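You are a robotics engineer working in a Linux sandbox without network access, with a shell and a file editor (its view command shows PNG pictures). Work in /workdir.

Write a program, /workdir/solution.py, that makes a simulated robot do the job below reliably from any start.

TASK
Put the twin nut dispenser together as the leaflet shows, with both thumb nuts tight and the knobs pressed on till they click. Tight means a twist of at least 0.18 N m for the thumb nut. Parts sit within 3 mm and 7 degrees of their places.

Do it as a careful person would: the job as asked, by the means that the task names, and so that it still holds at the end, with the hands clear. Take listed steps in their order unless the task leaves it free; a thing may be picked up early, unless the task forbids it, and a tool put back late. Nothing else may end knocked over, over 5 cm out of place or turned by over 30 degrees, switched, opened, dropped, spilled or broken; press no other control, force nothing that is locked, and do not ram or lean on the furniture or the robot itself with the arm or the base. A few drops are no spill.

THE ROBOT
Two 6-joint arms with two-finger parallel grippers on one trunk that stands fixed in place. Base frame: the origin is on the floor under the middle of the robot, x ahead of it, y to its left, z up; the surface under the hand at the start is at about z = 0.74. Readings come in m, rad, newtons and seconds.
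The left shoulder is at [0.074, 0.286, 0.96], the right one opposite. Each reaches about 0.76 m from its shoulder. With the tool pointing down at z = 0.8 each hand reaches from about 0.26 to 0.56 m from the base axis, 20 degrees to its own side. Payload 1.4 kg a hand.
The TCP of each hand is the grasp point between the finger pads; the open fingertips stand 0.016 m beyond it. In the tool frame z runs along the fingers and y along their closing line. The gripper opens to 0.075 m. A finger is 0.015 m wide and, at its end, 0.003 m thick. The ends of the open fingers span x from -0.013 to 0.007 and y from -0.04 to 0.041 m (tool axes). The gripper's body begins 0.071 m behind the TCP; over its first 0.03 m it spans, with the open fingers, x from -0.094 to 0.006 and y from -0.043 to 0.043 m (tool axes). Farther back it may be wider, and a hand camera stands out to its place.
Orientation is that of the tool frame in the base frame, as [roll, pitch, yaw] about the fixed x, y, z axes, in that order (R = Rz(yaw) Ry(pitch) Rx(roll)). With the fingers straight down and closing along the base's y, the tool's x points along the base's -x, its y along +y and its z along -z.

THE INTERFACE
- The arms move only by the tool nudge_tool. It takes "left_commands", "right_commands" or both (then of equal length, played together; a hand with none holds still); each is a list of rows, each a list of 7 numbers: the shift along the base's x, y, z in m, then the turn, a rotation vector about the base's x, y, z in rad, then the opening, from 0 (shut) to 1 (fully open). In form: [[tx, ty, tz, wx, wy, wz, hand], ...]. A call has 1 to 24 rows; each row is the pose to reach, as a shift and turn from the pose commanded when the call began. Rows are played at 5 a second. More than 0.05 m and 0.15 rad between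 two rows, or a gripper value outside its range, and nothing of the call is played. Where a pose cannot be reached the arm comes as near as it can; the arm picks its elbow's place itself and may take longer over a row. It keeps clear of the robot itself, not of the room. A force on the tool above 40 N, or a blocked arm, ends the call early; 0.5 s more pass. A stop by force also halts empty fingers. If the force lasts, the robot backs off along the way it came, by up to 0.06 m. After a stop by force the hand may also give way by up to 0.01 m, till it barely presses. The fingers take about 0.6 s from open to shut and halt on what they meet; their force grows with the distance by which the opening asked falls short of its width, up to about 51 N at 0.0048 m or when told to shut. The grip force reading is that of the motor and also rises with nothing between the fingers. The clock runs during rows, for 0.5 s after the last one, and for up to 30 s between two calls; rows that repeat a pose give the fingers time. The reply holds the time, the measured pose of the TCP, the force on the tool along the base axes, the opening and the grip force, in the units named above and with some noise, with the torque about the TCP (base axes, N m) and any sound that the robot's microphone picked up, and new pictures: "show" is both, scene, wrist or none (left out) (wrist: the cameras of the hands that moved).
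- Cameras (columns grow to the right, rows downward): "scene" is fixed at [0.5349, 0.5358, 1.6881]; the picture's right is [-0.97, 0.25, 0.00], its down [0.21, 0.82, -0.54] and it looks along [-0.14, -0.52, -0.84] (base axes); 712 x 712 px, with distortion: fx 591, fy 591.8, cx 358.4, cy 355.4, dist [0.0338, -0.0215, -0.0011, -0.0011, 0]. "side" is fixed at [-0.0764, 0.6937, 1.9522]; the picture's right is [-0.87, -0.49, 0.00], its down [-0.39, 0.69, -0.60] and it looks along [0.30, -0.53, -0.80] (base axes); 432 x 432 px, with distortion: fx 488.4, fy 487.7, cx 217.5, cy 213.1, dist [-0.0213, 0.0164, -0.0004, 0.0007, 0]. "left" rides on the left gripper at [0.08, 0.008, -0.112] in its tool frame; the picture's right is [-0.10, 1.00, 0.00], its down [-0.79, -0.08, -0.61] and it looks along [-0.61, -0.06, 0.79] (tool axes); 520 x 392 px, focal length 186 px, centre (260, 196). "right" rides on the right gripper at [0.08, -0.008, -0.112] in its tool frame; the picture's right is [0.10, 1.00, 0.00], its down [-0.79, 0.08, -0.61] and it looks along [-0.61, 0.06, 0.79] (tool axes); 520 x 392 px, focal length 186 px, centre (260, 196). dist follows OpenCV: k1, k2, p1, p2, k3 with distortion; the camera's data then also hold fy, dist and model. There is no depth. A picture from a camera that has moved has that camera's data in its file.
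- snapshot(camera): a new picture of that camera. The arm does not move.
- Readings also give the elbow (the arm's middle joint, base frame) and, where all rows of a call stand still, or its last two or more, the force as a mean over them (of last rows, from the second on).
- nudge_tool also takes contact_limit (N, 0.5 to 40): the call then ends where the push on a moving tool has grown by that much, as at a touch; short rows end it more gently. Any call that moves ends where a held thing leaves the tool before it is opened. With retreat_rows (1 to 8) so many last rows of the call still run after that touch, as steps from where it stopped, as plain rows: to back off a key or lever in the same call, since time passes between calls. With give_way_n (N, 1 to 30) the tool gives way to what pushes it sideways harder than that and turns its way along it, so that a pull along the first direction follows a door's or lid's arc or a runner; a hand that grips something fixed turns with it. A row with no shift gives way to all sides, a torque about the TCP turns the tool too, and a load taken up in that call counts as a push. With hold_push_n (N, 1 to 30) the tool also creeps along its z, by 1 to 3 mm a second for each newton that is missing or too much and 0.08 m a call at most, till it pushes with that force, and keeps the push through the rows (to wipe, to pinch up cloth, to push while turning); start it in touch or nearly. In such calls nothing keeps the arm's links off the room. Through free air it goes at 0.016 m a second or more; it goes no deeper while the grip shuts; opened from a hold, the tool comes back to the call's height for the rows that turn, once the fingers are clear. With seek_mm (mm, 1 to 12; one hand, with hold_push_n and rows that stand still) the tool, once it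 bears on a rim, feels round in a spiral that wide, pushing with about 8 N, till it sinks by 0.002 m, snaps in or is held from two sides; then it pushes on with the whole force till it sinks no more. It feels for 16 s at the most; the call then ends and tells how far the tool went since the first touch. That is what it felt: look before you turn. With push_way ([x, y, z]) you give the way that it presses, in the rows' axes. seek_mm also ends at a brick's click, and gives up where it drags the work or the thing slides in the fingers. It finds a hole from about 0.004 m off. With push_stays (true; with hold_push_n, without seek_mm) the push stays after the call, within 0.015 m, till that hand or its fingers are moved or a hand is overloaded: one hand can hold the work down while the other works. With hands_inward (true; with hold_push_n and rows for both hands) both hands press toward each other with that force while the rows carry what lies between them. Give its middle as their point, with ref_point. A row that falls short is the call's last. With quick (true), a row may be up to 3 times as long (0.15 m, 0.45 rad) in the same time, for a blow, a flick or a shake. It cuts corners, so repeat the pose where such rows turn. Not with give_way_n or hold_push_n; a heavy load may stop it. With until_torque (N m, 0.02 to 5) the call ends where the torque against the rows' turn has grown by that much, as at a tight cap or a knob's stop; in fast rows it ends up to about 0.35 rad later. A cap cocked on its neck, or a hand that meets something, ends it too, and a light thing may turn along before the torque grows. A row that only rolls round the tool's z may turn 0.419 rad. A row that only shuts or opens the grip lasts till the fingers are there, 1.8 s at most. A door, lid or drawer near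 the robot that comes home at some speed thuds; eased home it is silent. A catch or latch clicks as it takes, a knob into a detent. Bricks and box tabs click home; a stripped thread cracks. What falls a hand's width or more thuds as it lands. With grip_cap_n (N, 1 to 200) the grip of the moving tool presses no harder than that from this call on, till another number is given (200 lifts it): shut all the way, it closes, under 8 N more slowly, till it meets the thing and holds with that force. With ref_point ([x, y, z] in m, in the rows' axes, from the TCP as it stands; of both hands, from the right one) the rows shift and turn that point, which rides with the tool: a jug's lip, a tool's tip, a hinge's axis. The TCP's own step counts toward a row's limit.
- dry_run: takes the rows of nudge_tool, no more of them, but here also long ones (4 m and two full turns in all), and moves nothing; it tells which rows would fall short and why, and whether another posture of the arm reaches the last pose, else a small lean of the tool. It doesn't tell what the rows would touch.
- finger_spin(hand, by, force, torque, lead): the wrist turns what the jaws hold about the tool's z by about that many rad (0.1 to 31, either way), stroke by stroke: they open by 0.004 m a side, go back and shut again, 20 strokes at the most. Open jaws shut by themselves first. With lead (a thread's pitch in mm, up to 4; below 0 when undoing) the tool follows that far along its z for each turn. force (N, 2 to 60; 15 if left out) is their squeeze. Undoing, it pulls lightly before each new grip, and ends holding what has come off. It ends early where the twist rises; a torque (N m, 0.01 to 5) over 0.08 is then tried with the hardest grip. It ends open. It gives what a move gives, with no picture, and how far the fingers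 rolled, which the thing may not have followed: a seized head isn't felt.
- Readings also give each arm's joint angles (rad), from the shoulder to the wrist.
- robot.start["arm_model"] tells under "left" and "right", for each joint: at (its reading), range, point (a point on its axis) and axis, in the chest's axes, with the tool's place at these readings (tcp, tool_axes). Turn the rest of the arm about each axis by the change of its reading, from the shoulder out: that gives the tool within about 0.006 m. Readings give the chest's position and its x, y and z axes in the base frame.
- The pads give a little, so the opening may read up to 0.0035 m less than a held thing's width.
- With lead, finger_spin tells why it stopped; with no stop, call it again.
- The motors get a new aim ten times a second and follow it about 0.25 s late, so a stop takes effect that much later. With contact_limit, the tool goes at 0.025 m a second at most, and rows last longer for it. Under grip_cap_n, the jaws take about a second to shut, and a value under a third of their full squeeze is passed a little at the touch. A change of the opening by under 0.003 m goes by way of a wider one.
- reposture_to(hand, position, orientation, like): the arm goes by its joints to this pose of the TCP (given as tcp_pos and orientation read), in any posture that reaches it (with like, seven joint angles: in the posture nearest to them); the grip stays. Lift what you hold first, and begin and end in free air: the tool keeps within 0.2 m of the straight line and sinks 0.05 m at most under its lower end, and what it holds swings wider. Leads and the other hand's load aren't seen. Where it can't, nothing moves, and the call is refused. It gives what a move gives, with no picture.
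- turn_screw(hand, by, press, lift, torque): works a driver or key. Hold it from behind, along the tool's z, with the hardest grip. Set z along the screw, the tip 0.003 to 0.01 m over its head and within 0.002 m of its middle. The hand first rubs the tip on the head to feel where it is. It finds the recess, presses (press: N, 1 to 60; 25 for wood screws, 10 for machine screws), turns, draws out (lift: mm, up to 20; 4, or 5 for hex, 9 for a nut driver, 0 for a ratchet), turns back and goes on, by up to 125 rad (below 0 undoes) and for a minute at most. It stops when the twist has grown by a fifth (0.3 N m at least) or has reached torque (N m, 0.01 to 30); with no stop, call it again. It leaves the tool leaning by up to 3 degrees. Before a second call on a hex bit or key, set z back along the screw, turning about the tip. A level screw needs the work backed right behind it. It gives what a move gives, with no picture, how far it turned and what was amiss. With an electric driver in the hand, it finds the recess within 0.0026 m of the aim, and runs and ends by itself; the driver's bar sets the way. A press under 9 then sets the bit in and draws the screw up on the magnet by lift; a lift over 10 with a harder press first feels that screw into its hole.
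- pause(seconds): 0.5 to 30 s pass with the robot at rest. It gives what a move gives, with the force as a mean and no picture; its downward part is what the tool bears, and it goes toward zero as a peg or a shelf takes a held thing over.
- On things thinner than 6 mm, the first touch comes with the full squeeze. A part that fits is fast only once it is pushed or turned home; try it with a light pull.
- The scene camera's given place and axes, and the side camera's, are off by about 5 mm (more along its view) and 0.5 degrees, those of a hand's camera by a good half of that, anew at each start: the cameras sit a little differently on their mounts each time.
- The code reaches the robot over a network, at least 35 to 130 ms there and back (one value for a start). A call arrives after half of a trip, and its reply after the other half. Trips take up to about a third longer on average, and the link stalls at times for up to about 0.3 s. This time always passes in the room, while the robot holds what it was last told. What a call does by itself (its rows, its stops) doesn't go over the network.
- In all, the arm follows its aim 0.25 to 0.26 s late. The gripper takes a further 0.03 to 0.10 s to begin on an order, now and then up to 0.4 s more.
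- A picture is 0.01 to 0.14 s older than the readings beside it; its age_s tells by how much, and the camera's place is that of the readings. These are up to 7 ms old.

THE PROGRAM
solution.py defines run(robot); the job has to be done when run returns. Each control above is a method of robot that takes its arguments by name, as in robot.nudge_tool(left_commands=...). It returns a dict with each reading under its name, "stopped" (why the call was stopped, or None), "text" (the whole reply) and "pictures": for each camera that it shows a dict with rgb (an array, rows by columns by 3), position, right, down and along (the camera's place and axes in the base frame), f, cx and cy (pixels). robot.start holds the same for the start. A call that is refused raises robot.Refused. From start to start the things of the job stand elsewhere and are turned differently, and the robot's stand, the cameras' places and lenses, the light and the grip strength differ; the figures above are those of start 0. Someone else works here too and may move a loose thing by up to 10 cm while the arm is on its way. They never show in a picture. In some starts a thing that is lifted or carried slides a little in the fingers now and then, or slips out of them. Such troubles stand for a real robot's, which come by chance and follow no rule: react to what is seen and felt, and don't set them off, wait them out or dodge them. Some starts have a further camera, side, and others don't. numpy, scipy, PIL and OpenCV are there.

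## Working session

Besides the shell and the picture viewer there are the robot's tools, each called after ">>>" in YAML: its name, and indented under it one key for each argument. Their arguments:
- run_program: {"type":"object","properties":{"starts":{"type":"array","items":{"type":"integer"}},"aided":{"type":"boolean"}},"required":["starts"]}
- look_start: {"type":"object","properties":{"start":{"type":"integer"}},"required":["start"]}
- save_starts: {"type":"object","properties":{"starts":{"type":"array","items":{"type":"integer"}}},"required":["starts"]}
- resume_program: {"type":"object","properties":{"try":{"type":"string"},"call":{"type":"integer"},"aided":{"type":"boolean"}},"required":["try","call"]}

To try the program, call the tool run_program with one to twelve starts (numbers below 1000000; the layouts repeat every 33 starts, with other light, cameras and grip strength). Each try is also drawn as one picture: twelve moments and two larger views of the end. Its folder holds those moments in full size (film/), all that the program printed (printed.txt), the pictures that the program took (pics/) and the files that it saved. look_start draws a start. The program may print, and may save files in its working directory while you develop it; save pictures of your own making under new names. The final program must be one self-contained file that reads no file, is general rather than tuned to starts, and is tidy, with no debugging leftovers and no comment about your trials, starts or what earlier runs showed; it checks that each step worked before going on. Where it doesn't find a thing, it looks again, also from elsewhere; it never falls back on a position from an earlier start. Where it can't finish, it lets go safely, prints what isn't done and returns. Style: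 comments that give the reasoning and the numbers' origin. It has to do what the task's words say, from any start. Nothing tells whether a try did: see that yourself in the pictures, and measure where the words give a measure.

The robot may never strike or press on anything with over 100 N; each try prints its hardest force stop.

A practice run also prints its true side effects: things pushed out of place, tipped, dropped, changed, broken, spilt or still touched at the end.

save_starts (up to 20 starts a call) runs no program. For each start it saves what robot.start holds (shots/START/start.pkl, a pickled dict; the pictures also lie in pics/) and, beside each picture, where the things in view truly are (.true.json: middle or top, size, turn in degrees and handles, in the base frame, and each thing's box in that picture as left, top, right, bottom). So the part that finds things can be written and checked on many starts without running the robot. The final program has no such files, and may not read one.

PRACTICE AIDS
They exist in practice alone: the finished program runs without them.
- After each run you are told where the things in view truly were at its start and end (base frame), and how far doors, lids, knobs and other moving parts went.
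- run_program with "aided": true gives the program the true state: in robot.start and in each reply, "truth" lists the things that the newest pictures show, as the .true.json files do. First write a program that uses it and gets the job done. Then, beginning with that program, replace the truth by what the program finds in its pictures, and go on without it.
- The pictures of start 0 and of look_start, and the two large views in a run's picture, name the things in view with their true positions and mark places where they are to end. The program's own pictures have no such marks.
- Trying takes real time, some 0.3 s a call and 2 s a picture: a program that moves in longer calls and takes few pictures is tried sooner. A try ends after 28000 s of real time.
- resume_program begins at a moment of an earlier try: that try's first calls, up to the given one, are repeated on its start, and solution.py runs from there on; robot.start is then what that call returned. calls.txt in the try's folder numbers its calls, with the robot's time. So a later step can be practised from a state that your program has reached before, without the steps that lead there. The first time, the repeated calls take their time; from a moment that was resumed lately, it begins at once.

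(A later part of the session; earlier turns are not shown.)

```bash
cd /workdir && cat src/65_eyes.py src/70_hands.py src/80_job.py
```

```text
# ------------------------------------------------------------------ looking

def polar(arm, azimuth, radius, height, tilt):
    """A tool pose in front of an arm's foot; the azimuth (degrees) counts away from the other arm."""
    return (frame(arm.foot * (1, 1, 0)) @ hinge(2, -arm.side * azimuth * DEG) @ frame((radius, 0, height))
            @ hinge(1, -tilt * DEG) @ DOWN)


# From these poses the hands' cameras cover the table, and pass 0.1 m above the tallest part.
SURVEY = [(-45, 0.30, 1.0, 0), (-15, 0.36, 1.02, 12), (10, 0.24, 0.98, -5), (30, 0.36, 1.02, 12), (60, 0.30, 1.0, 0)]
PARK = 35, 0.2, 1.05, 10


class Eyes(Mover):
    def look(self, camera, *watched, fingers=False):
        """Takes in the last reply's picture from this camera, or else a new one."""
        picture = self.pictures.pop(camera, None) or self.robot.snapshot(camera=camera)["pictures"][camera]
        self.view, seen = self.world.absorb(camera, picture, watched, fingers)
        return seen

    def park(self, *arms):
        for arm in arms:
            if norm(arm.pose()[:3, 3] - polar(arm, *PARK)[:3, 3]) > 0.05:
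                self.travel(arm, polar(arm, *PARK))

    def use(self, arm):
        """Gets the other arm out of the way."""
        self.park(*[other for other in self.world.arms.values() if other is not arm])

    def overview(self, least):
        """Searches the pictures of the fixed cameras."""
        for camera in "scene", "side":
            if camera in self.robot.start["pictures"]:
                self.look(camera)
                self.world.discover(self.view, least)

    def tour(self, least, done=lambda: False):
        """Searches the table with both hands' cameras."""
        arms = self.world.arms
        for poses in zip(SURVEY, SURVEY[::-1]):
            if not done():
                self.both([polar(arm, *pose) for arm, pose in zip(arms.values(), poses)], show="wrist")
                for name in arms:
                    self.look(name, fingers=True)
                    self.world.discover(self.view, least)

    def inspect(self, point, least):
        """Searches round a point of the table from close by."""
        arm = min(self.world.arms.values(), key=lambda a: norm((point - a.foot)[:2]))
        x, y, _ = point - arm.foot
        self.use(arm)
        # The camera looks 37 degrees ahead of the fingers.
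        pose = polar(arm, np.clip(-arm.side * np.arctan2(y, x) / DEG, -80, 80), np.clip(np.hypot(x, y) - 0.12, 0.2, 0.44), 0.94, 0)
        room = Room(self.world, arm)
        for rise in 0, 0.05, 0.1:
            if room.clearance(arm.solve(shifted(pose, rise * EZ)[None])[0], OPEN)[0] > 0.03:
                self.travel(arm, shifted(pose, rise * EZ), OPEN, show="wrist")
                self.look(arm.name)
                self.world.discover(self.view, least)
                break

    def survey(self):
        """The first look round: it finds the kit, and shows how the arms and cameras differ from their readings."""
        world = self.world
        self.overview(0.55)
        for name in world.arms:
            self.look(name, fingers=True)
        self.both([polar(arm, *PARK) for arm in world.arms.values()], show="scene")
        self.overview(0.55)
        self.tour(0.55)
        for body in world.missing(world.SURE):
            if 0 < body.trust <= world.SURE and body.kind not in SCENERY:
                self.inspect(body.middle(), 0.55)
        self.locate(world.missing())

    def locate(self, bodies):
        """Looks until these bodies are found: where they were last, from the fixed cameras, then all over."""
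        world = self.world

        def lost():
            return [body.root() for body in bodies if not body.root().trust]

        for least in 0.55, 0.42, 0.3:
            for body in lost():
                if body in lost() and body.middle()[2] > TABLE / 2:
                    self.inspect(body.middle(), least)
            if lost():
                self.park(*world.arms.values())
                self.overview(least)
                self.tour(least, lambda: not lost())
        if [body for body in lost() if body.kind is not LEAFLET]:
            raise Trouble("cannot find the " + lost()[0].kind.name)


# ------------------------------------------------------------------ taking and placing parts

# For each part: the squeeze (N), and how near (mm, along its x and y) it is brought to its seat before it is
# let in. That is a little under half of what the seat and its chamfers catch.
HANDLING = {CUP: (15, 1.0, 1.0), PLATE: (38, 0.8, 0.8), NUT: (26, 0.7, 0.7), HOUSING: (25, 1.2, 1.2),
            WHEEL: (18, 1.4, 0.8), KNOB: (38, 0.8, 0.8), HOPPER: (25, 1.1, 1.1), RED_LID: (25, 1.2, 1.2),
            GREEN_LID: (25, 1.2, 1.2), RED_TICKET: (10, 0.7, 0.9), GREEN_TICKET: (10, 0.7, 0.9)}
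GAP = 4 * MM


class Hands(Eyes):
    def approach(self, arm, body, grip):
        """Brings the open fingers round a part, having seen from just above it that it is still there."""
        def above(margin):
            T = body.pose() @ grip.T
            top = apply(body.pose(), body.kind.mesh.points)[:, 2].max()
            return shifted(T, (max(top - apply(T, (0, 0, 0.016))[2], 0) + margin) * EZ)

        self.use(arm)
        expected, lost = body.middle(), self.world.missing()
        self.travel(arm, above(0.025), grip.opening, show="wrist")
        if self.look(arm.name, body).get(body, 1) < 0.4 and not body.parent:
            body.trust = 0
        if self.world.missing() != lost:
            self.world.discover(self.view, 0.55)
            raise Trouble("something has been moved")
        if self.world.review(self.view, body) or norm(body.middle() - expected) > 0.02:
            raise Trouble("the %s lies otherwise than it seemed" % body.kind.name)
        self.line(arm, above(0.008), body.pose() @ grip.T)
        self.steer(arm, body.pose() @ grip.T, np.eye(4), spread((2, 3, 1.8), 3), tries=3)

    def shut(self, arm, body, grip):
        self.fingers(arm, 0, grip_cap_n=HANDLING[body.kind][0])
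        if abs(arm.width - grip.width) > min(4 * MM, 0.6 * grip.width):
            self.world.stir(body)
            raise Trouble("the fingers missed the " + body.kind.name)

    def pick(self, arm, body, grip):
        self.approach(arm, body, grip)
        self.shut(arm, body, grip)
        belief, tool = self.world.belief, arm.pose()
        body.source = body.parent and Seat(body.kind, body.parent, body.local, 10)
        belief.attach(body, arm, body.pose())
        arm.held, arm.grip = body, grip
        # The part squares itself to the pads.
        belief.loosen(body, spread((1, 5, 0.3), (4, 1, 8)), tool)
        belief.impose(body, tool @ inverse(grip.T), spread((np.inf, 0.8, np.inf), (1, np.inf, 1)), tool)
        self.line(arm, shifted(tool, 0.035 * EZ), show="wrist")
        self.watch(arm, 0.2)

    def watch(self, arm, slide, *others):
        """Looks at the held part, which may have slid a little."""
        self.world.stir(arm.held, slide)
        return self.look(arm.name, arm.held, *others).get(arm.held, 1)

    def let_go(self, arm):
        arm.held = None
        self.play(arm, [arm.q + arm.sag] * 2, [0, arm.grip.ajar])

    def put_down(self, arm, pose):
        body = arm.held
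        self.travel(arm, shifted(pose, 0.025 * EZ) @ inverse(body.local), show="wrist")
        self.watch(arm, 0.3)
        self.line(arm, shifted(pose, -3 * MM * EZ) @ inverse(body.local), speed=0.25, free=False)
        place = shifted(pose, (body.pose() - pose)[:3, 3] * (1, 1, 0))
        self.let_go(arm)
        self.world.lay(body, place, 3, 3)
        body.trust = self.world.SURE
        self.withdraw(arm, show="wrist")
        self.look(arm.name, body)

    @staticmethod
    def aim(arm, seat, height):
        """The tool's pose that holds its part this far out of the seat."""
        return seat.pose() @ frame(height * EZ) @ inverse(arm.held.local)

    @staticmethod
    def stroke(arm):
        """The joints' turns that take the held part a metre along its z. Upward, the shoulder does it alone:
        what the other joints have been steered to is then kept."""
        pose = arm.held.pose()
        J = arm.steering(pose)
        return np.eye(6)[1] / J[2, 1] if pose[2, 2] > 0.7 else np.linalg.solve(J, np.eye(6)[2])

    def line_up(self, arm, seat):
        """Brings the held part to just before its seat, by eye."""
        kind, mouth = seat.kind, frame(seat.entry * EZ)
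        _, x, y = HANDLING[kind]
        size = kind.radius / MM
        slack = spread((x, y, 1.8), np.array([min(1.5 / size, 0.035)] * 2 + [1.2 * y / size if kind.period else 0.3]) / DEG)
        self.line(arm, self.aim(arm, seat, seat.entry + GAP + 2 * MM), speed=0.3)
        self.steer(arm, seat.pose() @ mouth, arm.held.local, 2 * slack, self.stroke(arm), GAP, 2)
        for _ in range(3):
            self.watch(arm, 0.12, seat.parent)
            if self.steer(arm, seat.pose() @ mouth, arm.held.local, slack, self.stroke(arm), GAP, 6) < 4 * MM:
                break

    def rub(self, arm, centre, push, side):
        """From the readings centre, pushes the held part in while a growing force circles round it (N)."""
        t = np.arange(20)
        side = side * np.interp(t, (0, 17, 19), (0.4, 1, 0))
        twist = 0.2 * np.sin(1.45 * t) * (t < 18) * (arm.held.kind.period > 0)
        loads = np.c_[side * np.cos(0.9 * t), side * np.sin(0.9 * t), np.full(20, -push), np.zeros((20, 2)), twist]
        lead = -np.sign(self.stroke(arm)) * (abs(self.stroke(arm)) > 0.7) * arm.band
        self.play(arm, centre + arm.sag + lead + loads @ arm.steering(arm.held.pose()) / STIFFNESS)

    def enter(self, arm, seat):
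        """Lets the part into the mouth of its seat, and feels for it if the part comes down on the rim."""
        def entered():
            return seat.offset(arm.held)[2] < seat.entry - 3.5 * MM

        stroke = self.stroke(arm)
        mouth = arm.q + stroke * (seat.entry - seat.offset(arm.held)[2])
        self.follow(arm, [mouth - 6 * MM * stroke], 0.12, free=False)
        if not entered():
            # The hopper under a lid is light and tall.
            self.rub(arm, mouth - MM * stroke, 2, 1.6 if seat.parent.kind is HOPPER else 2.6)
        return entered()

    def sink(self, arm, seat):
        """Takes a part that has entered to the bottom of its seat."""
        for shake in False, True:
            if shake:
                self.rub(arm, arm.q, 3, 1.6)
            self.line(arm, self.aim(arm, seat, -3 * MM), speed=0.25, free=False, show="wrist")
            self.watch(arm, 0.3, seat.parent)
            offset = seat.offset(arm.held)
            if offset[2] < 3.5 * MM:
                break
        # What is this far in and upright will drop the rest of the way.
        return offset[2] < max(3.5 * MM, seat.entry - 0.014) and norm(offset[:2]) < 5 * MM

    def press(self, arm, seat):
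        """Presses a knob along its shaft till it clicks. That takes some 4 N; from about 9 N on the stand would tip."""
        self.line(arm, self.aim(arm, seat, 2 * MM), speed=0.15, free=False)
        for force in 2, 3.5, 5, 6.5, 8:
            if "snap" in self.heard:
                break
            ahead = self.led(arm, [arm.q - 2 * MM * self.stroke(arm)])[0] - force * arm.steering(arm.held.pose())[2] / STIFFNESS
            self.play(arm, [(arm.command + ahead) / 2, ahead, ahead])
        return "snap" in self.heard

    def insert(self, arm, seat):
        body, self.heard = arm.held, ""
        self.travel(arm, self.aim(arm, seat, seat.entry + HOVER), show="wrist")
        self.watch(arm, 0.25, seat.parent)
        for _ in range(4):
            if not self.world.stand.trust:
                raise Trouble("the stand has been moved")
            self.line_up(arm, seat)
            if self.enter(arm, seat) and (self.press if seat.kind is KNOB else self.sink)(arm, seat):
                break
            out = seat.entry + 0.012 - seat.offset(body)[2]
            self.line(arm, shifted(arm.pose(), out * seat.pose()[:3, 2]), speed=0.3, show="wrist")
            self.world.stir(seat.parent, 0.2)
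            self.watch(arm, 0.6, seat.parent)
        else:
            raise Trouble("the %s does not go in" % seat.kind.name)
        self.let_go(arm)
        body.parent, body.local = seat.parent, seat.local
        self.world.belief.forget(body, spread(1.5, (2, 8, 2) if seat.kind is WHEEL else 2))
        self.withdraw(arm, show="both")

    def sweep(self, nut):
        """The arm, grip and stretch of yaws that turn a nut the farthest in one stroke, clockwise from above."""
        best, yaws = (0.5,), -np.arange(48) * 15 * DEG
        for arm in self.world.arms.values():
            room = Room(self.world, arm, [nut], other_arm=False)
            for grip in GRIPS[NUT]:
                poses = nut.pose() @ hinge(2, yaws) @ grip.T
                costs = np.tile(posture_cost(room, poses[:24], [0 * EZ, 0.035 * EZ], grip.opening), 2)
                onward = (costs[1:] < 2.5) & (abs(np.diff(arm.solve(poses)[0], axis=0)).max(1) < 0.5)
                for first in np.flatnonzero(costs[:24] < 2.5):
                    steps = np.argmin(np.r_[onward[first:first + 14], False])
                    worth = steps - grip.tilt / 12 - costs[first:first + steps + 1].mean()
                    if steps > 1 and worth + 9 > best[0]:
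                        best = worth + 9, arm, grip, yaws[first], steps * 15 * DEG
        if len(best) == 1:
            raise Trouble("no room to turn the thumb nut")
        return best[1:]

    def tighten(self, nut, seat):
        """Screws a nut down its 6 turns of 1 mm. At the end the pads slip on it, at about 0.4 N m: that is twice
        the twist asked for, and too little to turn the stand."""
        arm, grip, first, span = self.sweep(nut)
        top = nut.local[2, 3]
        self.world.belief.attach(nut, nut.parent, nut.pose() @ hinge(2, first))
        self.approach(arm, nut, grip)
        turns, needed, slips = 0, (top - seat.local[2, 3]) / MM, 0
        while slips < 2 and turns < needed + 4:
            self.shut(arm, nut, grip)
            arc = arm.solve(nut.pose() @ hinge(2, np.linspace(0, -span, 15)) @ grip.T)[0]
            path = self.paced(arm, arc, 2.2)
            self.play(arm, self.led(arm, [*path, path[-1]]), quick=True)
            turns += span / (2 * np.pi)
            slips = slips + 1 if self.reply[arm.name + "_moment"][2] > 0.24 and turns > needed - 2 else 0
            nut.local = shifted(nut.local, (max(top - turns * MM, seat.local[2, 3]) - nut.local[2, 3]) * EZ)
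            arc = arm.solve(nut.pose() @ hinge(2, np.linspace(-span, 0, 15)) @ grip.T)[0]
            path = self.paced(arm, arc, 3.2)
            back = self.led(arm, [*path, path[-1]]) if slips < 2 else []
            self.play(arm, [arm.command, *back], grip.opening, quick=True)
            if slips < 2:
                self.steer(arm, nut.pose() @ grip.T, np.eye(4), spread((3, 3, 2.5), 4), tries=2)
        self.world.stir(self.world.stand, 0.15)
        self.world.belief.loosen(nut, spread((0, 0, 2), 0))
        self.withdraw(arm, show="both")
        self.look(arm.name, self.world.stand)
        return slips == 2


# ------------------------------------------------------------------ the job

class Job(Hands):
    def __init__(self, robot):
        super().__init__(robot, World(robot.start))
        self.seats, self.shunned, self.detours = [], [], []

    def steps(self):
        """The seats, step by step as the leaflet has them. Left is at -x."""
        stand = self.world.stand

        def pair(kinds, x, y, z, entry):
            return [Seat(kind, stand, at(s * x, y, z), entry) for s, kind in zip((-1, 1), kinds)]

        yield pair([CUP] * 2, STATION, 0, DECK, 7)
        yield [Seat(PLATE, stand, at(0, 0, POST_TOP), STUD_TOP - POST_TOP)]
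        # A nut slides on as far as the thread's beginning.
        yield pair([NUT] * 2, STUD, 0, STUD_TOP - 6, 6)
        yield pair([HOUSING] * 2, STATION, 0, PLATE_TOP - 23, 23)
        wheels = pair([WHEEL] * 2, STATION, 0, 124.6, 31)
        yield wheels
        yield [Seat(KNOB, seat.body, at(0, -32, 0) @ hinge(0, np.pi / 2), 12.7) for seat in wheels]
        hoppers = pair([HOPPER] * 2, STATION, 0, 130, 8)
        yield hoppers
        yield [Seat(kind, seat.body, at(0, 0, 100), 8) for kind, seat in zip((RED_LID, GREEN_LID), hoppers)]
        yield pair(TICKETS, STATION, -57, DECK, 10)

    def loose(self, kind):
        return [body for body in self.world.of(kind) if all(seat.body is not body for seat in self.seats)]

    def match(self, seats):
        """The plan for the part to fetch next, and its seat: twins go where the two of them get most easily."""
        plans = {body: Carriage(self.world, body, self.shunned) for seat in seats for body in self.loose(seat.kind)}
        costs = {(body, seat): min(plans[body].direct(seat), 6 + 9 * np.isinf(plans[body].taking).all())
                 for seat in seats for body in self.loose(seat.kind)}

        def total(pair):
            return 1.01 * costs[pair] + sum(cost for (b, s), cost in costs.items() if b is not pair[0] and s is not pair[1])

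        body, seat = min(costs, key=total)
        return plans[body], seat

    def advance(self, seats):
        """Carries one part one leg of its way."""
        world = self.world
        self.locate([body for body in world.kit if body.kind is not LEAFLET and (body.root() is not world.rack or body.kind in TICKETS)])
        plan, seat = self.match(seats)
        body = plan.body
        arm, grip, here, there, final = plan.first_leg(seat, 3 + 2 * self.detours.count(body))
        world.belief.attach(body, body.parent, here)
        if final:
            seat.local = inverse(seat.parent.pose()) @ there
        self.shunned.append((body, arm, grip))
        self.pick(arm, body, grip)
        if not final:
            self.detours.append(body)
            self.put_down(arm, there)
            return
        self.insert(arm, seat)
        self.confirm(arm, body, seat)
        seat.body = body

    def confirm(self, arm, body, seat):
        """Sees that a part which has just been let go sits in its seat."""
        quality = self.look(arm.name, body).get(body, 1)
        afar = self.look("scene").get(body, 0)
        offset = seat.offset(body)
        tilt = norm(offset[[3, 5]] if seat.kind is WHEEL else offset[3:5])
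        if quality < 0.3 and afar < 0.3:
            self.mislay(body)
            raise Trouble("the %s is not in its seat" % seat.kind.name)
        if quality > 0.6 and seat.kind is not KNOB and (offset[2] > 3.5 * MM or norm(offset[:2]) > 4.5 * MM or tilt > 7 * DEG):
            raise Trouble("the %s sits askew" % seat.kind.name)
        self.world.belief.impose(body, seat.pose(), spread((1.2, 1.2, 0.4), (1, 8, 1.5) if seat.kind is WHEEL else (1, 1, 2)), seat.pose())

    def mislay(self, body):
        x, y, _ = body.middle()
        self.world.lay(body, planar(x, y, TABLE + body.kind.rest, 0), 30, 0)
        body.trust = 0

    def recover(self):
        """After a mishap: empties the hands and takes them clear."""
        for arm in self.world.arms.values():
            body = arm.held
            if body and not arm.holds():
                arm.held = None
                self.mislay(body)
                self.fingers(arm, arm.grip.opening)
            elif body and body.kind in TICKETS:
                self.insert(arm, body.source)
            elif body:
                plan, k = Carriage(self.world, body, []), GRIPS[body.kind].index(arm.grip)
                k = plan.holds.index((arm, arm.grip))
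                costs, poses = min(plan.stations(), key=lambda station: station[0][k] + 0.02 * norm((station[1][k] - body.pose())[:3, 3]))
                self.put_down(arm, poses[k])
            elif arm.opening == 0:
                self.fingers(arm, min(arm.width + 0.016, OPEN))
                self.withdraw(arm)

    def persist(self, action, *arguments):
        """Does something, clearing up and trying anew after each mishap."""
        for _ in range(6):
            try:
                self.recover()
                return action(*arguments)
            except Trouble as trouble:
                last = trouble
        raise last

    def screw(self, seat):
        nut = seat.body
        bottom = Seat(NUT, seat.parent, shifted(seat.local, -6 * MM * EZ), 0)
        if not self.tighten(nut, bottom) or bottom.offset(nut)[2] > 2.5 * MM:
            raise Trouble("the thumb nut is not tight")
        seat.local = bottom.local
        self.world.belief.impose(nut, bottom.pose(), spread(0.3, (0.5, 0.5, np.inf)), bottom.pose())

    def assemble(self):
        self.survey()
        for seats in self.steps():
            self.seats += seats
            for _ in range(12):
                empty = [seat for seat in seats if not seat.body]
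                if not empty:
                    break
                self.persist(self.advance, empty)
                for seat in empty:
                    if seat.body and seat.kind is NUT:
                        self.persist(self.screw, seat)
            else:
                raise Trouble("the %s does not get to its place" % empty[0].kind.name)

    def finish(self):
        self.persist(self.park, *self.world.arms.values())


def run(robot):
    cv2.setNumThreads(1)
    job = Job(robot)
    try:
        job.assemble()
        print("The dispenser is put together.")
    except Trouble as trouble:
        print("Not finished: %s. In place so far: %s." % (trouble, ", ".join(s.kind.name for s in job.seats if s.body) or "nothing"))
    job.finish()
```

```bash
cd /workdir && cat dev/core.py dev/harness.py dev/ex.py dev/mock.py dev/t_plan.py dev/truth.py dev/view.py
```

```text
import sys,glob,os; os.environ['OPENBLAS_NUM_THREADS']=os.environ['OMP_NUM_THREADS']='1'; import cv2; cv2.setNumThreads(1); sys.path.insert(0,'/workdir/dev')
for _f in sorted(glob.glob('/workdir/src/*.py')): exec(compile(open(_f).read(),_f,'exec'))
from view import grid,up,log
from truth import truth
from mont import load
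import pickle,time
np.set_printoptions(precision=3,suppress=True,linewidth=170)
KIND={'dispenser stand':STAND,'bridge plate':PLATE,'catch cup':CUP,'wheel housing':HOUSING,'paddle wheel':WHEEL,'hopper':HOPPER,'red hopper lid':RED_LID,'green hopper lid':GREEN_LID,'red price ticket':RED_TICKET,'green price ticket':GREEN_TICKET,'thumb nut':NUT,'wheel knob':KNOB}
def true_bodies(T):
    out=[]
    for t in T:
        k=KIND[t['name']]; x,y,z=t['centre']; yaw=t['yaw']*DEG
        out.append((k,planar(x,y,TABLE+k.rest+.008*('ticket' in k.name),yaw)@frame(-k.middle*[1,1,0])))
    return out
def draw(view,bodies,k=2,box=None,gam=.6,txt=None,sup={}):
    im=up(view.rgb,k,gam); S=[b.shape() for b in bodies]
    for i,b in enumerate(bodies):
        o=Outline(view,*S[i],S[:i]+S[i+1:],spacing=2)
        c=(255,0,255) if sup.get(b,1)>=Fit.GOOD else (255,0,0)
        for p in o.pixel: cv2.circle(im,tuple(np.round(((p+.5)*k-.5)*4).astype(int)),3,c,-1,shift=2)
        if b in sup and len(o.pixel): cv2.putText(im,'%.2f'%sup[b],tuple((o.pixel.min(0)*k).astype(int)),0,.45,(0,0,255),1)
    if box is not None: im=im[max(0,int(box[1]*k)):int(box[3]*k),max(0,int(box[0]*k)):int(box[2]*k)]
    im=im.copy()
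    if txt is not None: cv2.putText(im,str(txt),(5,22),0,.7,(255,255,0),2)
    return im
import sys; sys.path.insert(0,'/workdir/dev')
import core, copyreg, traceback
from core import *
def _kind(n): return getattr(core,n)
KN={id(v):k for k,v in vars(core).items() if isinstance(v,Kind)}
copyreg.pickle(Kind,lambda k:(_kind,(KN[id(k)],)) if id(k) in KN else (copyreg._reconstructor,(Kind,object,None),k.__dict__))
def say(*a):
    with open('log.txt','a') as f: print(*a,file=f)
def pack(r):
    r=dict(r)
    if r.get('pictures'): r['pictures']={c:{**p,'rgb':cv2.imencode('.png',np.ascontiguousarray(p['rgb']))[1]} for c,p in r['pictures'].items()}
    return r
def unpack(r):
    r=dict(r)
    if r.get('pictures'): r['pictures']={c:{**p,'rgb':cv2.imdecode(p['rgb'],1)} for c,p in r['pictures'].items()}
    return r
class Logged:
    def __init__(s,robot): s.r=robot; s.start=robot.start; s.Refused=robot.Refused; s.n=0; s.f=open('calls.pkl','wb'); s.truth={}; s.t=0; s.note('start',{},robot.start)
    def note(s,name,k,r):
        pickle.dump((s.n,name,k,pack(r)),s.f); s.f.flush()
        if 'time_s' in r: s.last=r; s.t=r['time_s']; s.nl=s.n
        if r.get('truth'): s.truth=r['truth']
        if r.get('stopped'): say('  STOP',s.n,r['stopped'])
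        if r.get('heard'): say('  HEARD',s.n,r['heard'])
    def __getattr__(s,name):
        def f(**k):
            t0=time.time(); r=getattr(s.r,name)(**k); r['wall']=time.time()-t0; s.n+=1; s.note(name,k,r); return r
        return f
def folder(run):
    a,_,b=str(run).partition('_'); return glob.glob(f'/workdir/runs/{int(a):03d}_'+(f'start{b}' if b else '*'))[0]
def calls(run):
    f=open(folder(run)+'/calls.pkl','rb'); out={}
    try:
        while 1: n,name,k,r=pickle.load(f); out[n if name!='start' else -1]=(name,k,r)
    except EOFError: return out
def key(r): return '%.1f_%.4f_%.4f'%(r['time_s'],r['left_tcp_pos'][0],r['right_tcp_pos'][0])
def checkpoint(job,name=''):
    d={k:v for k,v in vars(job).items() if k not in('robot','view','reply','pictures')}
    pickle.dump((job.robot.nl,d),open('ck_%s_%03d.pkl'%(key(job.robot.last),job.robot.nl),'wb')); say('==',name,'call',job.robot.nl,'t',job.robot.t,'cpu %.0f'%time.process_time())
def restore(job,robot):
    val=lambda k:np.array(list(map(float,k.split('_')[:3])))*[.01,1,1]
    f=min(sorted(glob.glob('/workdir/runs/*/ck_*.pkl'))[::-1],key=lambda f:norm(val(f.split('ck_')[1])-val(key(robot.start)))); print('restore',f,key(robot.start))
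    robot.n,d=pickle.load(open(f,'rb')); vars(job).update(d); job.reply=robot.start; job.pictures={}; job.robot=robot; job.world.read(robot.start)
def things(robot):
    t=robot.truth
    return t['things'] if isinstance(t,dict) else t
def ckpt(run,n):
    return pickle.load(open(glob.glob(folder(run)+f'/ck_*_{n:03d}.pkl')[0],'rb'))[1]
def _grip(n,i): return GRIPS[getattr(core,n)][i]
GN={id(g):(KN[id(k)],i) for k,G in GRIPS.items() for i,g in enumerate(G)}
copyreg.pickle(Grip,lambda g:(_grip,GN[id(g)]) if id(g) in GN else (copyreg._reconstructor,(Grip,object,None),g.__dict__))
from harness import *
import resource
U=np.array([1e3]*3+[1/DEG]*3)
def f(v,n=1): return '['+' '.join(('%.'+str(n)+'f')%x for x in v)+']'
class X(Job):
    resumed=False; until=None; seat=None
    def true(s,b):
        c=[t for t in things(s.robot) if KIND.get(t['name']) is b.kind] if s.robot.truth else []
        c=[t for t in c if norm(np.array(t['centre'])-b.middle())<.04]
        return min(c,key=lambda t:norm(np.array(t['centre'])-b.middle())) if c else None
    def err(s,b):
        t,ts=s.true(b),s.true(s.world.stand)
        if not t: return ''
        if not ts or b is s.world.stand or not b.parent: return 'e-t(abs) %s'%f((b.middle()-t['centre'])*1e3)
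        TS=true_bodies([ts])[0][1]; p=apply(inverse(TS),t['centre'])
        return 'e-t %s tilt %s'%(f((apply(inverse(s.world.stand.pose()),b.middle())-p)*1e3),t['tilt'])
    def look(s,camera,*watched,**o):
        B=list(s.world.bodies); seen=super().look(camera,*watched,**o)
        cv2.imwrite('v%03d_%s.jpg'%(s.robot.n,camera),draw(s.view,s.world.bodies,1.6 if camera in s.world.arms else 1.3,txt=s.robot.n,sup=seen)[...,::-1])
        gone=[b.kind.name for b in B if b not in s.world.bodies]
        if gone: say('   ',s.robot.n,camera,'LOST',gone)
        if watched:
            b=watched[0]; say('   ',s.robot.n,'look',*['%s %.2f'%(x.kind.name.split()[-1],seen.get(x,-1)) for x in watched],'off '+f(s.seat.offset(b)*U) if s.seat else '',s.err(b))
        return seen
    def steer(s,arm,*a,**k):
        n=s.robot.n; r=super().steer(arm,*a,**k)
        if s.robot.n>n: say('   ',s.robot.n,'steer',s.robot.n-n,'from %.1f'%(r*1e3),f(s.seat.offset(arm.held)*U) if s.seat and arm.held else f(step_of(inverse(a[0])@arm.pose())*U))
        return r
    def pick(s,arm,body,grip):
        s.seat=None; say('  pick',body.kind.name,arm.name,'tilt',grip.tilt,'w %.1f'%(grip.width*1e3),'at',f(body.middle(),3),'trust %.2f'%body.root().trust)
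        super().pick(arm,body,grip); say('    width %.1f'%(arm.width*1e3),'in hand',f(difference(body.local,inverse(grip.T))*U))
    def put_down(s,arm,pose): s.seat=None; say('  put down',f(pose[:3,3],3)); super().put_down(arm,pose)
    def insert(s,arm,seat): s.seat=seat; super().insert(arm,seat)
    def enter(s,arm,seat):
        r=super().enter(arm,seat); say('   ',s.robot.n,'enter',r,f(seat.offset(arm.held)*U)); return r
    def rub(s,arm,*a): say('   ',s.robot.n,'RUB from',f(s.seat.offset(arm.held)*U)); super().rub(arm,*a)
    def press(s,arm,seat):
        r=super().press(arm,seat); say('   ',s.robot.n,'press',r,f(seat.offset(arm.held)*U),s.reply[arm.name+'_wrist_force']); return r
    def sweep(s,nut):
        s.seat=None; r=super().sweep(nut); say('  sweep',r[0].name,r[1].tilt,r[3]/DEG); return r
    def play(s,arm,c,openings=None,**k):
        super().play(arm,c,openings,**k)
        if k.get('quick') and openings is None: say('   ',s.robot.n,'turn t',s.robot.t,'M',s.reply[arm.name+'_moment'],'F',s.reply[arm.name+'_wrist_force'],'w',arm.width)
    def guard(s,fn,*a):
        try: return fn(*a)
        except Trouble as t: say('  TROUBLE',s.robot.n,t); s.troubles.append('%d %s'%(s.robot.n,str(t)[:60])); raise
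    def recover(s): s.guard(super().recover)
    def advance(s,seats):
        checkpoint(s,seats[0].kind.name)
        if seats[0].kind is s.until: raise KeyboardInterrupt
        s.guard(super().advance,seats)
    def screw(s,seat): checkpoint(s,'screw'); s.guard(super().screw,seat); say('    nut',f(seat.body.local[:3,3]*1e3),s.err(seat.body))
    def survey(s):
        if not s.resumed: super().survey(); say('survey',*['%s:%d'%(b.kind.name.split()[-1][:4],b.trust*100) for b in s.world.kit if not b.parent],'table',s.world.table)
    def steps(s):
        old,s.seats=s.seats,[]
        for seats in super().steps():
            for x in seats:
                if old: vars(x).update(vars(old.pop(0)))
            for x in seats:
                if x.body and x.kind is NUT and x.local[2,3]>.1: s.persist(s.screw,x)
            yield seats
def audit(s):
    T=things(s.robot) if s.robot.truth else []; S=[t for t in T if t['name']=='dispenser stand']
    if S:
        TS=true_bodies(S)[0][1]
        for t in T: say('  end',t['name'],f(apply(inverse(TS),t['centre'])*1e3),'yaw %.0f'%(wrap(t['yaw']*DEG-yaw_of(TS))/DEG),'tilt',t['tilt'])
def main(robot,cls=X,until=None):
    robot=Logged(robot); t0=time.time(); resumed=robot.start['time_s']>0
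    if resumed: robot.start=dict(robot.start,pictures=robot.start.get('pictures') or {})
    j=cls(robot); j.troubles=[]
    if resumed: restore(j,robot); j.resumed=True; robot.start=dict(robot.start,pictures={'scene':None})
    j.until=until
    try: j.assemble(); msg='DONE'
    except Trouble as t: msg='FAILED '+str(t)
    except KeyboardInterrupt: msg='until'
    except Exception: msg='CRASH '+traceback.format_exc()[-200:]; say(traceback.format_exc())
    say(msg)
    try: j.finish(); j.look('scene'); audit(j)
    except Exception: msg+=' FINISH '+traceback.format_exc()[-100:]
    print(msg,'| placed',sum(s.body is not None for s in j.seats),'| t %.0f wall %.0f cpu %.0f MB %d'%(robot.t,time.time()-t0,time.process_time(),resource.getrusage(0).ru_maxrss/1024),'|',j.troubles)
from ex import *
from t_plan import setup
class Refused(Exception): pass
class Mock:
    Refused=Refused
    def __init__(s,st):
        s.start=load(st); s.n=0; s.t=0; s.truth={}; s.last=s.start; s.nl=0
    def bind(s,j):
        s.j=j; s.cmd={n:a.told.copy() for n,a in j.world.arms.items()}; s.q={n:a.q.copy() for n,a in j.world.arms.items()}; s.w={n:OPEN for n in s.q}; s.turns=0; s.rng=np.random.default_rng(0); s.worst=(9,)
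    def nudge_tool(s,left_commands=None,right_commands=None,show='none',quick=False,grip_cap_n=None):
        r={'stopped':None,'pictures':{}}; s.n+=1; j=s.j
        for n,rows in(('left',left_commands),('right',right_commands)):
            a=j.world.arms[n]
            if rows:
                R=np.array(rows); assert 1<=len(R)<=24 and np.isfinite(R).all(); D=np.diff(np.vstack([np.zeros(7),R]),axis=0); k=3 if quick else 1
                assert np.linalg.norm(D[:,:3],axis=1).max()<=.05*k and np.linalg.norm(D[:,3:6],axis=1).max()<=.15*k,'row too long'
                s.t+=.2*len(R)+.6; Q=[]
                for row in R:
                    c,spare=angles(a.side,nudged(s.cmd[n],row[:6]))
                    if spare<-1e-4 or (c<LIMITS[:,0]).any() or (c>LIMITS[:,1]).any(): say('  SHORT',s.n,spare,c); j.troubles.append('short %d'%s.n)
                    b=BAND+SCATTER*s.rng.standard_normal(6); s.q[n]=np.where(abs(c-s.q[n])>b,c-np.sign(c-s.q[n])*b,s.q[n]); Q.append(s.q[n])
                s.cmd[n]=nudged(s.cmd[n],R[-1,:6]); s.w[n]=max(R[-1,6]*OPEN,j.gw if R[-1,6]==0 else 0)
                if a.held and a.held.kind is KNOB and j.seat and j.seat.offset(a.held)[2]<.003: r['heard']='snap'
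                s.turns=s.turns+1 if quick and R[-1,6]==0 else s.turns if abs(j.gw-.0246)<1e-5 and not a.held else 0
            T=links(a.side,s.q[n])[5]; r[n+'_tcp_pos']=T[:3,3]; r[n+'_orientation']=Rotation.from_matrix(T[:3,:3]).as_euler('xyz'); r[n+'_width']=s.w[n]
            r[n+'_moment']=[0,0,.4*(s.turns*getattr(j,'span',0)>6*2*np.pi)]; r[n+'_wrist_force']=[0,0,0]
        r['time_s']=s.t; s.last=r; return r
class M(X):
    gw=0
    def look(s,camera,*w,**k): s.view=None; return {}
    def survey(s): s.both([polar(arm,*PARK) for arm in s.world.arms.values()])
    def locate(s,b): pass
    def shut(s,arm,body,grip): s.gw=grip.width; super().shut(arm,body,grip)
    def sweep(s,nut): r=super().sweep(nut); s.span=r[3]; return r
    def advance(s,seats):
        for x in seats:
            for b in s.loose(x.kind):
                if b not in s.world.bodies and not x.body: b.parent,b.local=x.parent,x.local; x.body=b; return
        s.guard(Job.advance,s,seats)
    def screw(s,seat): s.guard(Job.screw,s,seat)
World.review=lambda *a:False
if __name__=='__main__':
  for st in map(int,sys.argv[1:]):
    os.makedirs(f'/tmp/m{st}',exist_ok=True); os.chdir(f'/tmp/m{st}'); open('log.txt','w')
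    w=setup(st).world; r=Mock(st); j=M(r); j.world=w; r.bind(j); j.troubles=[]; t0=time.time()
    try: j.assemble(); j.finish(); msg='DONE'
    except Trouble as t: msg='FAILED '+str(t)
    print(st,msg,sum(s.body is not None for s in j.seats),'t %.0f calls %d cpu %.0f'%(r.t,r.n,time.time()-t0),sorted(set(j.troubles))[:5],flush=True)
from core import *
LAY=pickle.load(open('/workdir/dev/layouts.pkl','rb'))
class Fake:
    def __init__(s,st): s.start=load(st)
def setup(st):
    j=Job(Fake(st)); w=j.world; used=[]
    L=list(LAY[st]); TB=true_bodies(truth(st))
    for name,T in L:
        b=next((b for b in w.kit if b.kind.name==name and b not in used),None)
        if b is None: continue
        used.append(b)
        if b.kind in TICKETS:
            if b.kind is RED_TICKET or not w.rack.trust: w.rack.local=T@inverse(b.local); w.rack.trust=1
        else: b.local=T; b.trust=1
    lf=w.of(LEAFLET)[0]; x=lf.pose()[0,3] if lf.trust else w.stand.pose()[0,3]+.12
    w.table=np.array([x-.39,x+.25,-1,1])
    return j
if __name__=='__main__':
  for st in map(int,sys.argv[1:]):
    j=setup(st); w=j.world; line=[]; t0=time.time()
    for seats in j.steps():
        j.seats+=seats
        for k in range(12):
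            empty=[s for s in seats if not s.body]
            if not empty: break
            un=[(b,s) for s in empty for b in j.loose(s.kind) if b not in w.bodies]
            if un:
                b,s=un[0]; b.parent,b.local=s.parent,s.local; s.body=b; line.append('?'); continue
            plan,seat=j.match(empty); b=plan.body
            try:
                arm,g,here,there,final=plan.first_leg(seat,3+2*j.detours.count(b))
                c=plan.direct(seat)
                line.append('%s%s%d%s'%(b.kind.name.split()[-1][:3]+':' if not j.detours.count(b) else '',arm.name[0],g.tilt,('(%.1f)'%c if c>2 else '') if final else ' >'))
            except Trouble:
                final=True; there=seat.pose(); line.append('**%s(take %.1f put %.1f r %.2f)**'%(b.kind.name,plan.taking.min(),plan.placing(seat)[0].min(),min(norm((b.middle()-a.foot)[:2]) for a in w.arms.values())))
            if final:
                b.parent,b.local=seat.parent,inverse(seat.parent.pose())@there; seat.body=b
                if b.kind is NUT:
                    try: a,g,f,sp=j.sweep(b); line.append('[%s%d %d]'%(a.name[0],g.tilt,sp/DEG))
                    except Trouble: line.append('**sweep**')
            else: b.parent,b.local=None,there; j.detours.append(b)
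    print(st,'%.0fs'%(time.time()-t0),w.stand.pose()[:2,3].round(2),round(yaw_of(w.stand.pose())/DEG),*line,flush=True)
import json, glob, numpy as np
def truth(s):
    out=[]
    for f in glob.glob(f'/workdir/shots/{s}/pics/*.true.json'):
        for t in json.load(open(f))['things']:
            if not any(o['name']==t['name'] and o['centre']==t['centre'] for o in out): out.append(t)
    return out
if __name__=='__main__':
    from collections import defaultdict
    D=defaultdict(list)
    for s in range(33):
        T=truth(s)
        for t in T: D[t['name']].append((s,*t['centre'],t['yaw'],t['tilt'],*t['size']))
        print(s,len(T),end='; ')
    print()
    for n,v in D.items():
        v=np.array(v)
        print(n,len(v),'x',v[:,1].min(),v[:,1].max(),'y',v[:,2].min(),v[:,2].max(),'|y|min',abs(v[:,2]).min(),'z',v[:,3].min(),v[:,3].max(),'yaw',v[:,4].min(),v[:,4].max(),'tilt',set(v[:,5]),set(map(tuple,v[:,6:].tolist())))
    for n in ['dispenser stand','bridge plate','red price ticket','green price ticket','wheel housing','paddle wheel']:
        print(n,[(int(a[0]),a[1],a[2],a[4]) for a in D[n]])
import pickle,cv2,numpy as np,sys,glob
def log(run):
    d=glob.glob(f'/workdir/runs/{int(run):03d}_*')[0]
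    return pickle.load(open(d+'/log.pkl','rb'))
def grid(ims,cols,f='/workdir/v/a.png'):
    h=max(i.shape[0] for i in ims); w=max(i.shape[1] for i in ims)
    ims=[np.pad(i,((0,h-i.shape[0]),(0,w-i.shape[1]),(0,0))) for i in ims]
    while len(ims)%cols: ims.append(ims[0]*0)
    cv2.imwrite(f,np.vstack([np.hstack(ims[i:i+cols]) for i in range(0,len(ims),cols)])[...,::-1])
def up(im,k,gam=1,txt=None):
    im=cv2.resize(im,None,fx=k,fy=k,interpolation=cv2.INTER_CUBIC)
    if gam!=1: im=(255*(im/255.)**gam).astype(np.uint8)
    if txt is not None: cv2.putText(im,str(txt),(5,22),0,.7,(255,255,0),2)
    return im
def wrist(L,i):
    p=L[i][2]['pictures']; return p[[k for k in p if k in('left','right')][0]]
```

```bash
cd /workdir && cat runs/023_start2/log.txt | cut -c1-170 | head -150
```

```text
survey stan:98 leaf:87 plat:89 lid:99 lid:99 hous:98 hous:98 whee:94 whee:88 hopp:84 hopp:83 rack:86 cup:81 cup:93 knob:99 knob:95 nut:87 nut:98 table [ 0.26   0.84  -0.9
== cup call 7 t 24.9 cpu 12
  pick cup right tilt 24 w 54.0 at [0.553 -0.526 0.761] trust 0.81
    9 look cup 0.68  e-t(abs) [-2.6 2.6 -0.1]
    13 steer 3 from 7.5 [-0.3 0.5 0.2 0.1 0.2 -0.3]
    15 look cup 0.89  e-t [-2.0 2.8 0.4] tilt 0
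    width 52.3 in hand [1.9 0.3 -2.2 -0.1 1.1 0.3]
    16 look cup 0.86 stand 0.83 off [-4.7 1.0 25.7 -0.4 0.2 -0.1] e-t [1.1 -0.6 0.7] tilt 1
    18 steer 1 from 4.5 [0.1 2.2 11.1 0.4 -0.1 -0.1]
    19 look cup 0.83 stand 0.87 off [1.0 1.8 11.2 0.7 -0.2 -0.4] e-t [0.8 -0.5 1.2] tilt 2
    20 RUB from [0.4 0.5 7.2 0.3 -0.1 -0.4]
    21 enter False [0.4 -3.0 5.7 -0.5 -0.1 -0.6]
    22 look cup 0.85 stand 0.83 off [0.7 -0.3 18.1 5.0 0.8 -1.0] e-t [2.3 -1.1 2.0] tilt 6
    24 steer 1 from 3.5 [0.3 1.1 10.0 0.4 -0.2 0.6]
    25 look cup 0.67 stand 0.92 off [1.4 1.3 11.7 0.5 -0.3 0.6] e-t [2.4 -1.5 1.7] tilt 1
    26 RUB from [1.4 1.0 8.4 0.2 -0.3 0.7]
    27 enter False [1.6 4.5 8.3 0.8 -0.1 0.7]
    28 look cup 0.71 stand 0.85 off [0.4 4.2 20.1 0.8 -0.3 0.7] e-t [2.7 -1.2 3.1] tilt 2
    30 steer 1 from 3.2 [-0.2 3.2 11.3 0.8 0.0 -0.5]
    31 look cup 0.69 stand 0.92 off [-0.5 3.6 11.9 0.8 0.0 -0.6] e-t [2.6 -1.1 1.9] tilt 2
    36 steer 5 from 2.3 [0.7 0.5 8.8 -0.2 -0.7 4.3]
    37 RUB from [0.4 0.8 8.4 -0.2 -0.6 4.4]
    38 enter False [3.3 8.8 8.3 1.0 -1.1 4.5]
    39 look cup 0.70 stand 0.87 off [4.6 11.5 21.8 1.7 -1.2 4.4] e-t [2.7 -1.4 2.8] tilt 3
    41 look cup 0.65 stand 0.91 off [1.1 2.2 11.9 0.5 -0.4 0.5] e-t [2.5 -1.1 2.9] tilt 1
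    42 RUB from [0.4 0.7 7.9 -0.0 -0.0 0.4]
    43 enter False [1.6 9.4 7.8 1.7 -0.3 0.7]
    44 look cup 0.75 stand 0.93 off [1.2 9.2 18.9 1.0 -0.2 0.2] e-t [1.9 -1.0 2.9] tilt 2
  TROUBLE 44 the cup does not go in
  put down [0.302 -0.060 0.740]
    45 look cup 0.84  e-t [3.2 -2.1 1.7] tilt 1
    48 look cup 0.86  e-t(abs) [-0.8 -1.4 0.0]
== cup call 48 t 98.3 cpu 19
  pick cup left tilt 24 w 54.0 at [0.440 0.298 0.761] trust 0.94
    50 look cup 0.86  e-t(abs) [-1.5 -0.1 -0.2]
    52 steer 1 from 4.1 [-1.2 -0.7 0.7 -0.3 -0.7 -0.0]
    54 look cup 0.89  e-t [-0.6 -4.0 1.1] tilt 1
    width 51.8 in hand [2.8 0.0 -2.8 0.0 1.9 -0.2]
    55 look cup 0.89 stand 0.79 off [-3.8 4.6 30.1 1.0 0.4 1.0] e-t [-0.3 -1.0 0.1] tilt 3
    58 steer 2 from 3.9 [-0.3 -1.0 6.6 -0.1 -0.8 2.1]
    59 look cup 0.76 stand 0.61 off [0.3 -1.0 5.5 0.3 -0.7 2.1] e-t [-0.5 -0.4 0.5] tilt 1
    62 steer 3 from 5.5 [-0.7 0.6 9.1 0.8 -0.5 1.9]
    63 look cup 0.88 stand 0.78 off [-0.5 0.1 8.8 0.5 -0.6 2.1] e-t [-1.4 -1.1 0.8] tilt 2
    64 enter True [0.6 -3.1 -0.6 -0.4 -0.8 2.2]
    65 look cup 0.86 stand 0.84 off [-1.6 -2.2 1.2 -0.3 0.1 0.2] e-t [-2.3 -1.9 0.2] tilt 1
    67 look cup 0.97 off [-1.1 0.4 0.2 -0.1 -0.6 -0.3] e-t [-0.4 -0.3 0.2] tilt 0
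== cup call 67 t 128.8 cpu 23
  pick cup right tilt 30 w 54.0 at [0.301 -0.057 0.761] trust 0.81
    69 look cup 0.91  e-t(abs) [-1.0 -1.2 0.0]
    71 steer 1 from 3.1 [0.2 0.2 0.3 -0.1 -0.0 0.0]
    73 look cup 0.94  e-t [1.7 1.4 0.0] tilt 0
    width 52.2 in hand [2.7 -0.4 -0.9 0.8 1.5 0.2]
    74 look cup 0.96 stand 0.94 off [-2.6 -5.5 22.1 -1.5 0.1 0.3] e-t [0.5 -0.1 0.1] tilt 0
    76 steer 1 from 5.8 [-0.7 -0.7 9.9 -0.3 -0.2 -0.0]
    77 look cup 0.97 stand 0.87 off [-1.0 -1.3 10.3 -0.5 -0.2 -0.4] e-t [0.1 -1.3 0.3] tilt 1
    78 steer 1 from 2.4 [-1.0 1.2 10.9 0.1 0.6 -3.8]
    79 enter True [0.7 -1.8 2.4 -0.6 0.1 -4.0]
    80 look cup 0.89 stand 0.93 off [0.3 -2.0 1.5 -1.8 -0.3 -0.9] e-t [0.4 -2.6 1.5] tilt 1
    82 look cup 1.00 off [0.0 -0.6 0.5 -0.9 0.3 0.1] e-t [0.4 -1.5 0.5] tilt 0
== bridge plate call 82 t 157.8 cpu 26
  pick bridge plate right tilt 36 w 62.4 at [0.406 0.003 0.745] trust 0.87
    83 look plate 0.70  e-t(abs) [-2.4 -0.6 -0.3]
    86 look plate 0.93  e-t [0.7 -0.2 0.0] tilt 3
    width 62.4 in hand [0.1 -0.1 -1.1 0.2 -0.2 -0.3]
    87 look plate 0.92 stand 0.89 off [5.4 -5.3 27.6 -1.8 -0.8 -0.2] e-t [0.4 0.3 -0.5] tilt 2
    89 steer 1 from 5.7 [-1.3 0.9 27.0 0.1 0.4 0.2]
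    90 look plate 0.91 stand 0.78 off [-0.5 2.0 27.3 0.4 0.4 -0.1] e-t [-0.3 0.5 -0.8] tilt 0
    93 steer 3 from 1.7 [-0.1 0.2 26.4 -0.1 0.4 0.1]
    94 enter True [0.9 -0.7 17.2 -0.7 -0.1 0.1]
    95 look plate 0.95 stand 0.89 off [-0.1 0.8 -0.1 -0.0 0.1 0.1] e-t [0.1 0.4 -0.2] tilt 0
    97 look plate 0.97 off [-0.3 0.5 0.2 0.3 0.1 0.1] e-t [-0.0 0.1 0.1] tilt 0
== thumb nut call 97 t 180.0 cpu 29
  pick thumb nut left tilt 24 w 24.6 at [0.306 0.042 0.748] trust 0.76
    99 look nut 1.00  e-t(abs) [-2.5 -0.4 0.0]
    101 steer 1 from 2.7 [-1.2 0.8 1.1 -0.0 -0.5 -0.4]
    103 look nut 1.00  e-t [2.1 0.2 1.3] tilt 0
    width 24.2 in hand [1.8 0.1 -0.9 -0.2 -0.2 0.1]
    104 look nut 0.99 stand 0.96 off [3.2 -1.2 21.2 -1.7 0.1 0.0] e-t [0.0 -0.2 -0.8] tilt 1
    106 steer 1 from 2.3 [1.3 0.2 8.9 -0.2 0.6 -1.1]
    107 look nut 0.87 stand 0.96 off [2.0 0.4 7.9 -0.7 0.5 -1.2] e-t [0.4 0.6 -0.1] tilt 1
    110 steer 3 from 2.9 [0.5 0.9 8.0 -0.5 0.8 1.0]
    111 RUB from [0.5 0.2 5.0 -0.7 0.8 1.1]
    112 enter True [-0.4 -0.2 0.4 -1.0 0.9 1.2]
    113 look nut 0.95 stand 0.94 off [-0.5 0.8 -0.8 -1.9 0.5 -0.2] e-t [0.1 0.8 -0.9] tilt 0
    115 look nut 0.99 off [0.0 0.1 -0.1 0.8 0.1 0.2] e-t [0.2 -0.4 -0.2] tilt 0
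== screw call 115 t 214.9 cpu 32
  sweep left 24 135.0
    116 look nut 1.00  e-t [0.4 -0.6 -0.3] tilt 0
    118 steer 1 from 3.5 [-0.5 0.2 0.3 -0.2 0.3 -0.1]
    120 turn t 226.4 M [-0.07, 0.23, 0.08] F [-3.2, 1.1, -0.4] w 0.0237
    123 steer 2 from 3.7 [1.3 -0.6 3.3 0.7 0.2 -0.2]
    125 turn t 236.2 M [-0.06, 0.39, 0.06] F [-5.7, 1.2, 0.1] w 0.0237
    128 steer 2 from 5.2 [1.6 0.8 3.1 -0.1 0.4 0.3]
    130 turn t 246.0 M [0.04, 0.47, 0.1] F [-4.8, 1.2, -5.0] w 0.0235
    133 turn t 254.1 M [0.17, 0.4, 0.09] F [-4.4, 0.5, -1.8] w 0.0235
    136 steer 2 from 7.4 [0.6 -0.4 0.6 0.5 0.1 0.5]
    138 turn t 263.8 M [0.16, 0.36, 0.04] F [-0.7, -0.2, -1.8] w 0.0237
    141 steer 2 from 5.9 [0.1 -0.6 1.2 0.6 0.6 0.5]
    143 turn t 273.8 M [0.14, 0.36, 0.08] F [-1.0, -0.9, -3.2] w 0.0237
    146 turn t 281.7 M [0.14, 0.33, 0.11] F [-2.4, 0.8, -1.2] w 0.0235
    149 turn t 289.9 M [0.18, 0.41, 0.06] F [-2.7, 0.2, -1.1] w 0.0237
    152 turn t 297.8 M [0.17, 0.38, 0.08] F [2.4, -1.5, 0.2] w 0.0237
    155 turn t 305.8 M [0.16, 0.37, 0.03] F [-4.4, -0.4, -2.5] w 0.0235
    158 turn t 314.1 M [0.18, 0.31, 0.12] F [-2.0, 1.3, 0.0] w 0.0237
    160 steer 1 from 4.5 [0.3 -0.3 0.0 0.1 0.0 0.6]
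    162 turn t 323.0 M [0.1, 0.47, 0.16] F [-1.9, 1.3, -2.6] w 0.0237
    164 steer 1 from 4.1 [0.6 0.2 1.3 0.3 0.4 0.4]
    166 turn t 331.9 M [0.02, 0.34, 0.05] F [-5.2, -0.2, -4.5] w 0.0237
    169 turn t 340.0 M [0.12, 0.37, 0.07] F [-0.6, 0.6, -0.4] w 0.0234
    172 turn t 348.0 M [0.15, 0.44, 0.09] F [-2.4, 0.7, -1.4] w 0.0237
    175 steer 2 from 5.1 [2.5 1.8 2.7 -0.2 0.7 0.1]
    177 turn t 357.8 M [0.11, 0.47, 0.11] F [-2.6, 0.8, -2.5] w 0.0237
  STOP 180 stopped in row 13 (left hand): the held thing left the tool; the commanded pose is now the measured one
  TROUBLE 180 stopped in row 13 (left hand): the held thing left the tool; the commanded pose is now the measured one
== screw call 182 t 369.0 cpu 33
  sweep left 24 135.0
    184 look nut 0.99  e-t [0.5 -0.6 -0.2] tilt 0
    188 steer 3 from 6.7 [0.4 1.5 2.4 -0.1 0.3 -0.1]
  STOP 190 stopped in row 13 (left hand): the held thing left the tool; the commanded pose is now the measured one
  TROUBLE 190 stopped in row 13 (left hand): the held thing left the tool; the commanded pose is now the measured one
== screw call 192 t 388.1 cpu 34
  sweep left 24 135.0
    194 look nut 0.96  e-t [0.6 -0.7 -0.3] tilt 0
    198 steer 3 from 6.4 [-1.5 -0.3 -4.1 -0.2 0.5 0.0]
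  STOP 200 stopped in row 13 (left hand): the held thing left the tool; the commanded pose is now the measured one
  TROUBLE 200 stopped in row 13 (left hand): the held thing left the tool; the commanded pose is now the measured one
== screw call 202 t 407.4 cpu 35
  sweep left 24 135.0
    204 look nut 0.98  e-t [0.7 -0.7 -0.4] tilt 0
    208 steer 3 from 2.6 [-1.2 -1.4 -0.6 -0.4 -1.1 0.0]
  STOP 210 stopped in row 10 (left hand): the held thing left the tool; the commanded pose is now the measured one
  TROUBLE 210 stopped in row 10 (left hand): the held thing left the tool; the commanded pose is now the measured one
== screw call 212 t 425.6 cpu 35
  sweep left 24 135.0
    213 look nut 0.95  e-t [0.6 -0.7 -0.4] tilt 0
    217 steer 3 from 4.8 [-0.7 2.7 -2.4 -0.9 0.9 -0.3]
    219 turn t 439.2 M [-0.06, 0.12, 0.31] F [-3.7, 0.2, -4.5] w 0.025
    222 steer 2 from 22.2 [-5.9 -2.1 -11.3 0.5 0.5 -1.1]
  TROUBLE 223 the fingers missed the thumb nut
== screw call 225 t 449.6 cpu 36
  sweep left 24 135.0
    226 look nut 0.95  e-t [-0.0 -0.3 -0.7] tilt 0
    229 turn t 458.3 M [-0.02, -0.03, 0.24] F [-4.9, -0.9, -4.5] w 0.0221
    232 steer 2 from 15.7 [-2.7 -2.0 -3.0 0.6 0.4 -0.3]
  STOP 234 stopped in row 10 (left hand): the held thing left the tool; the commanded pose is now the measured one
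  TROUBLE 234 stopped in row 10 (left hand): the held thing left the tool; the commanded pose is now the measured one
FAILED stopped in row 10 (left hand): the held thing left the tool; the commanded pose is now the measured one
  end dispenser stand [-0.0 -11.6 55.0] yaw 0 tilt 0
  end bridge plate [-1.2 -0.6 93.0] yaw -1 tilt 0
  end catch cup [-48.2 1.6 37.0] yaw -123 tilt 0
```

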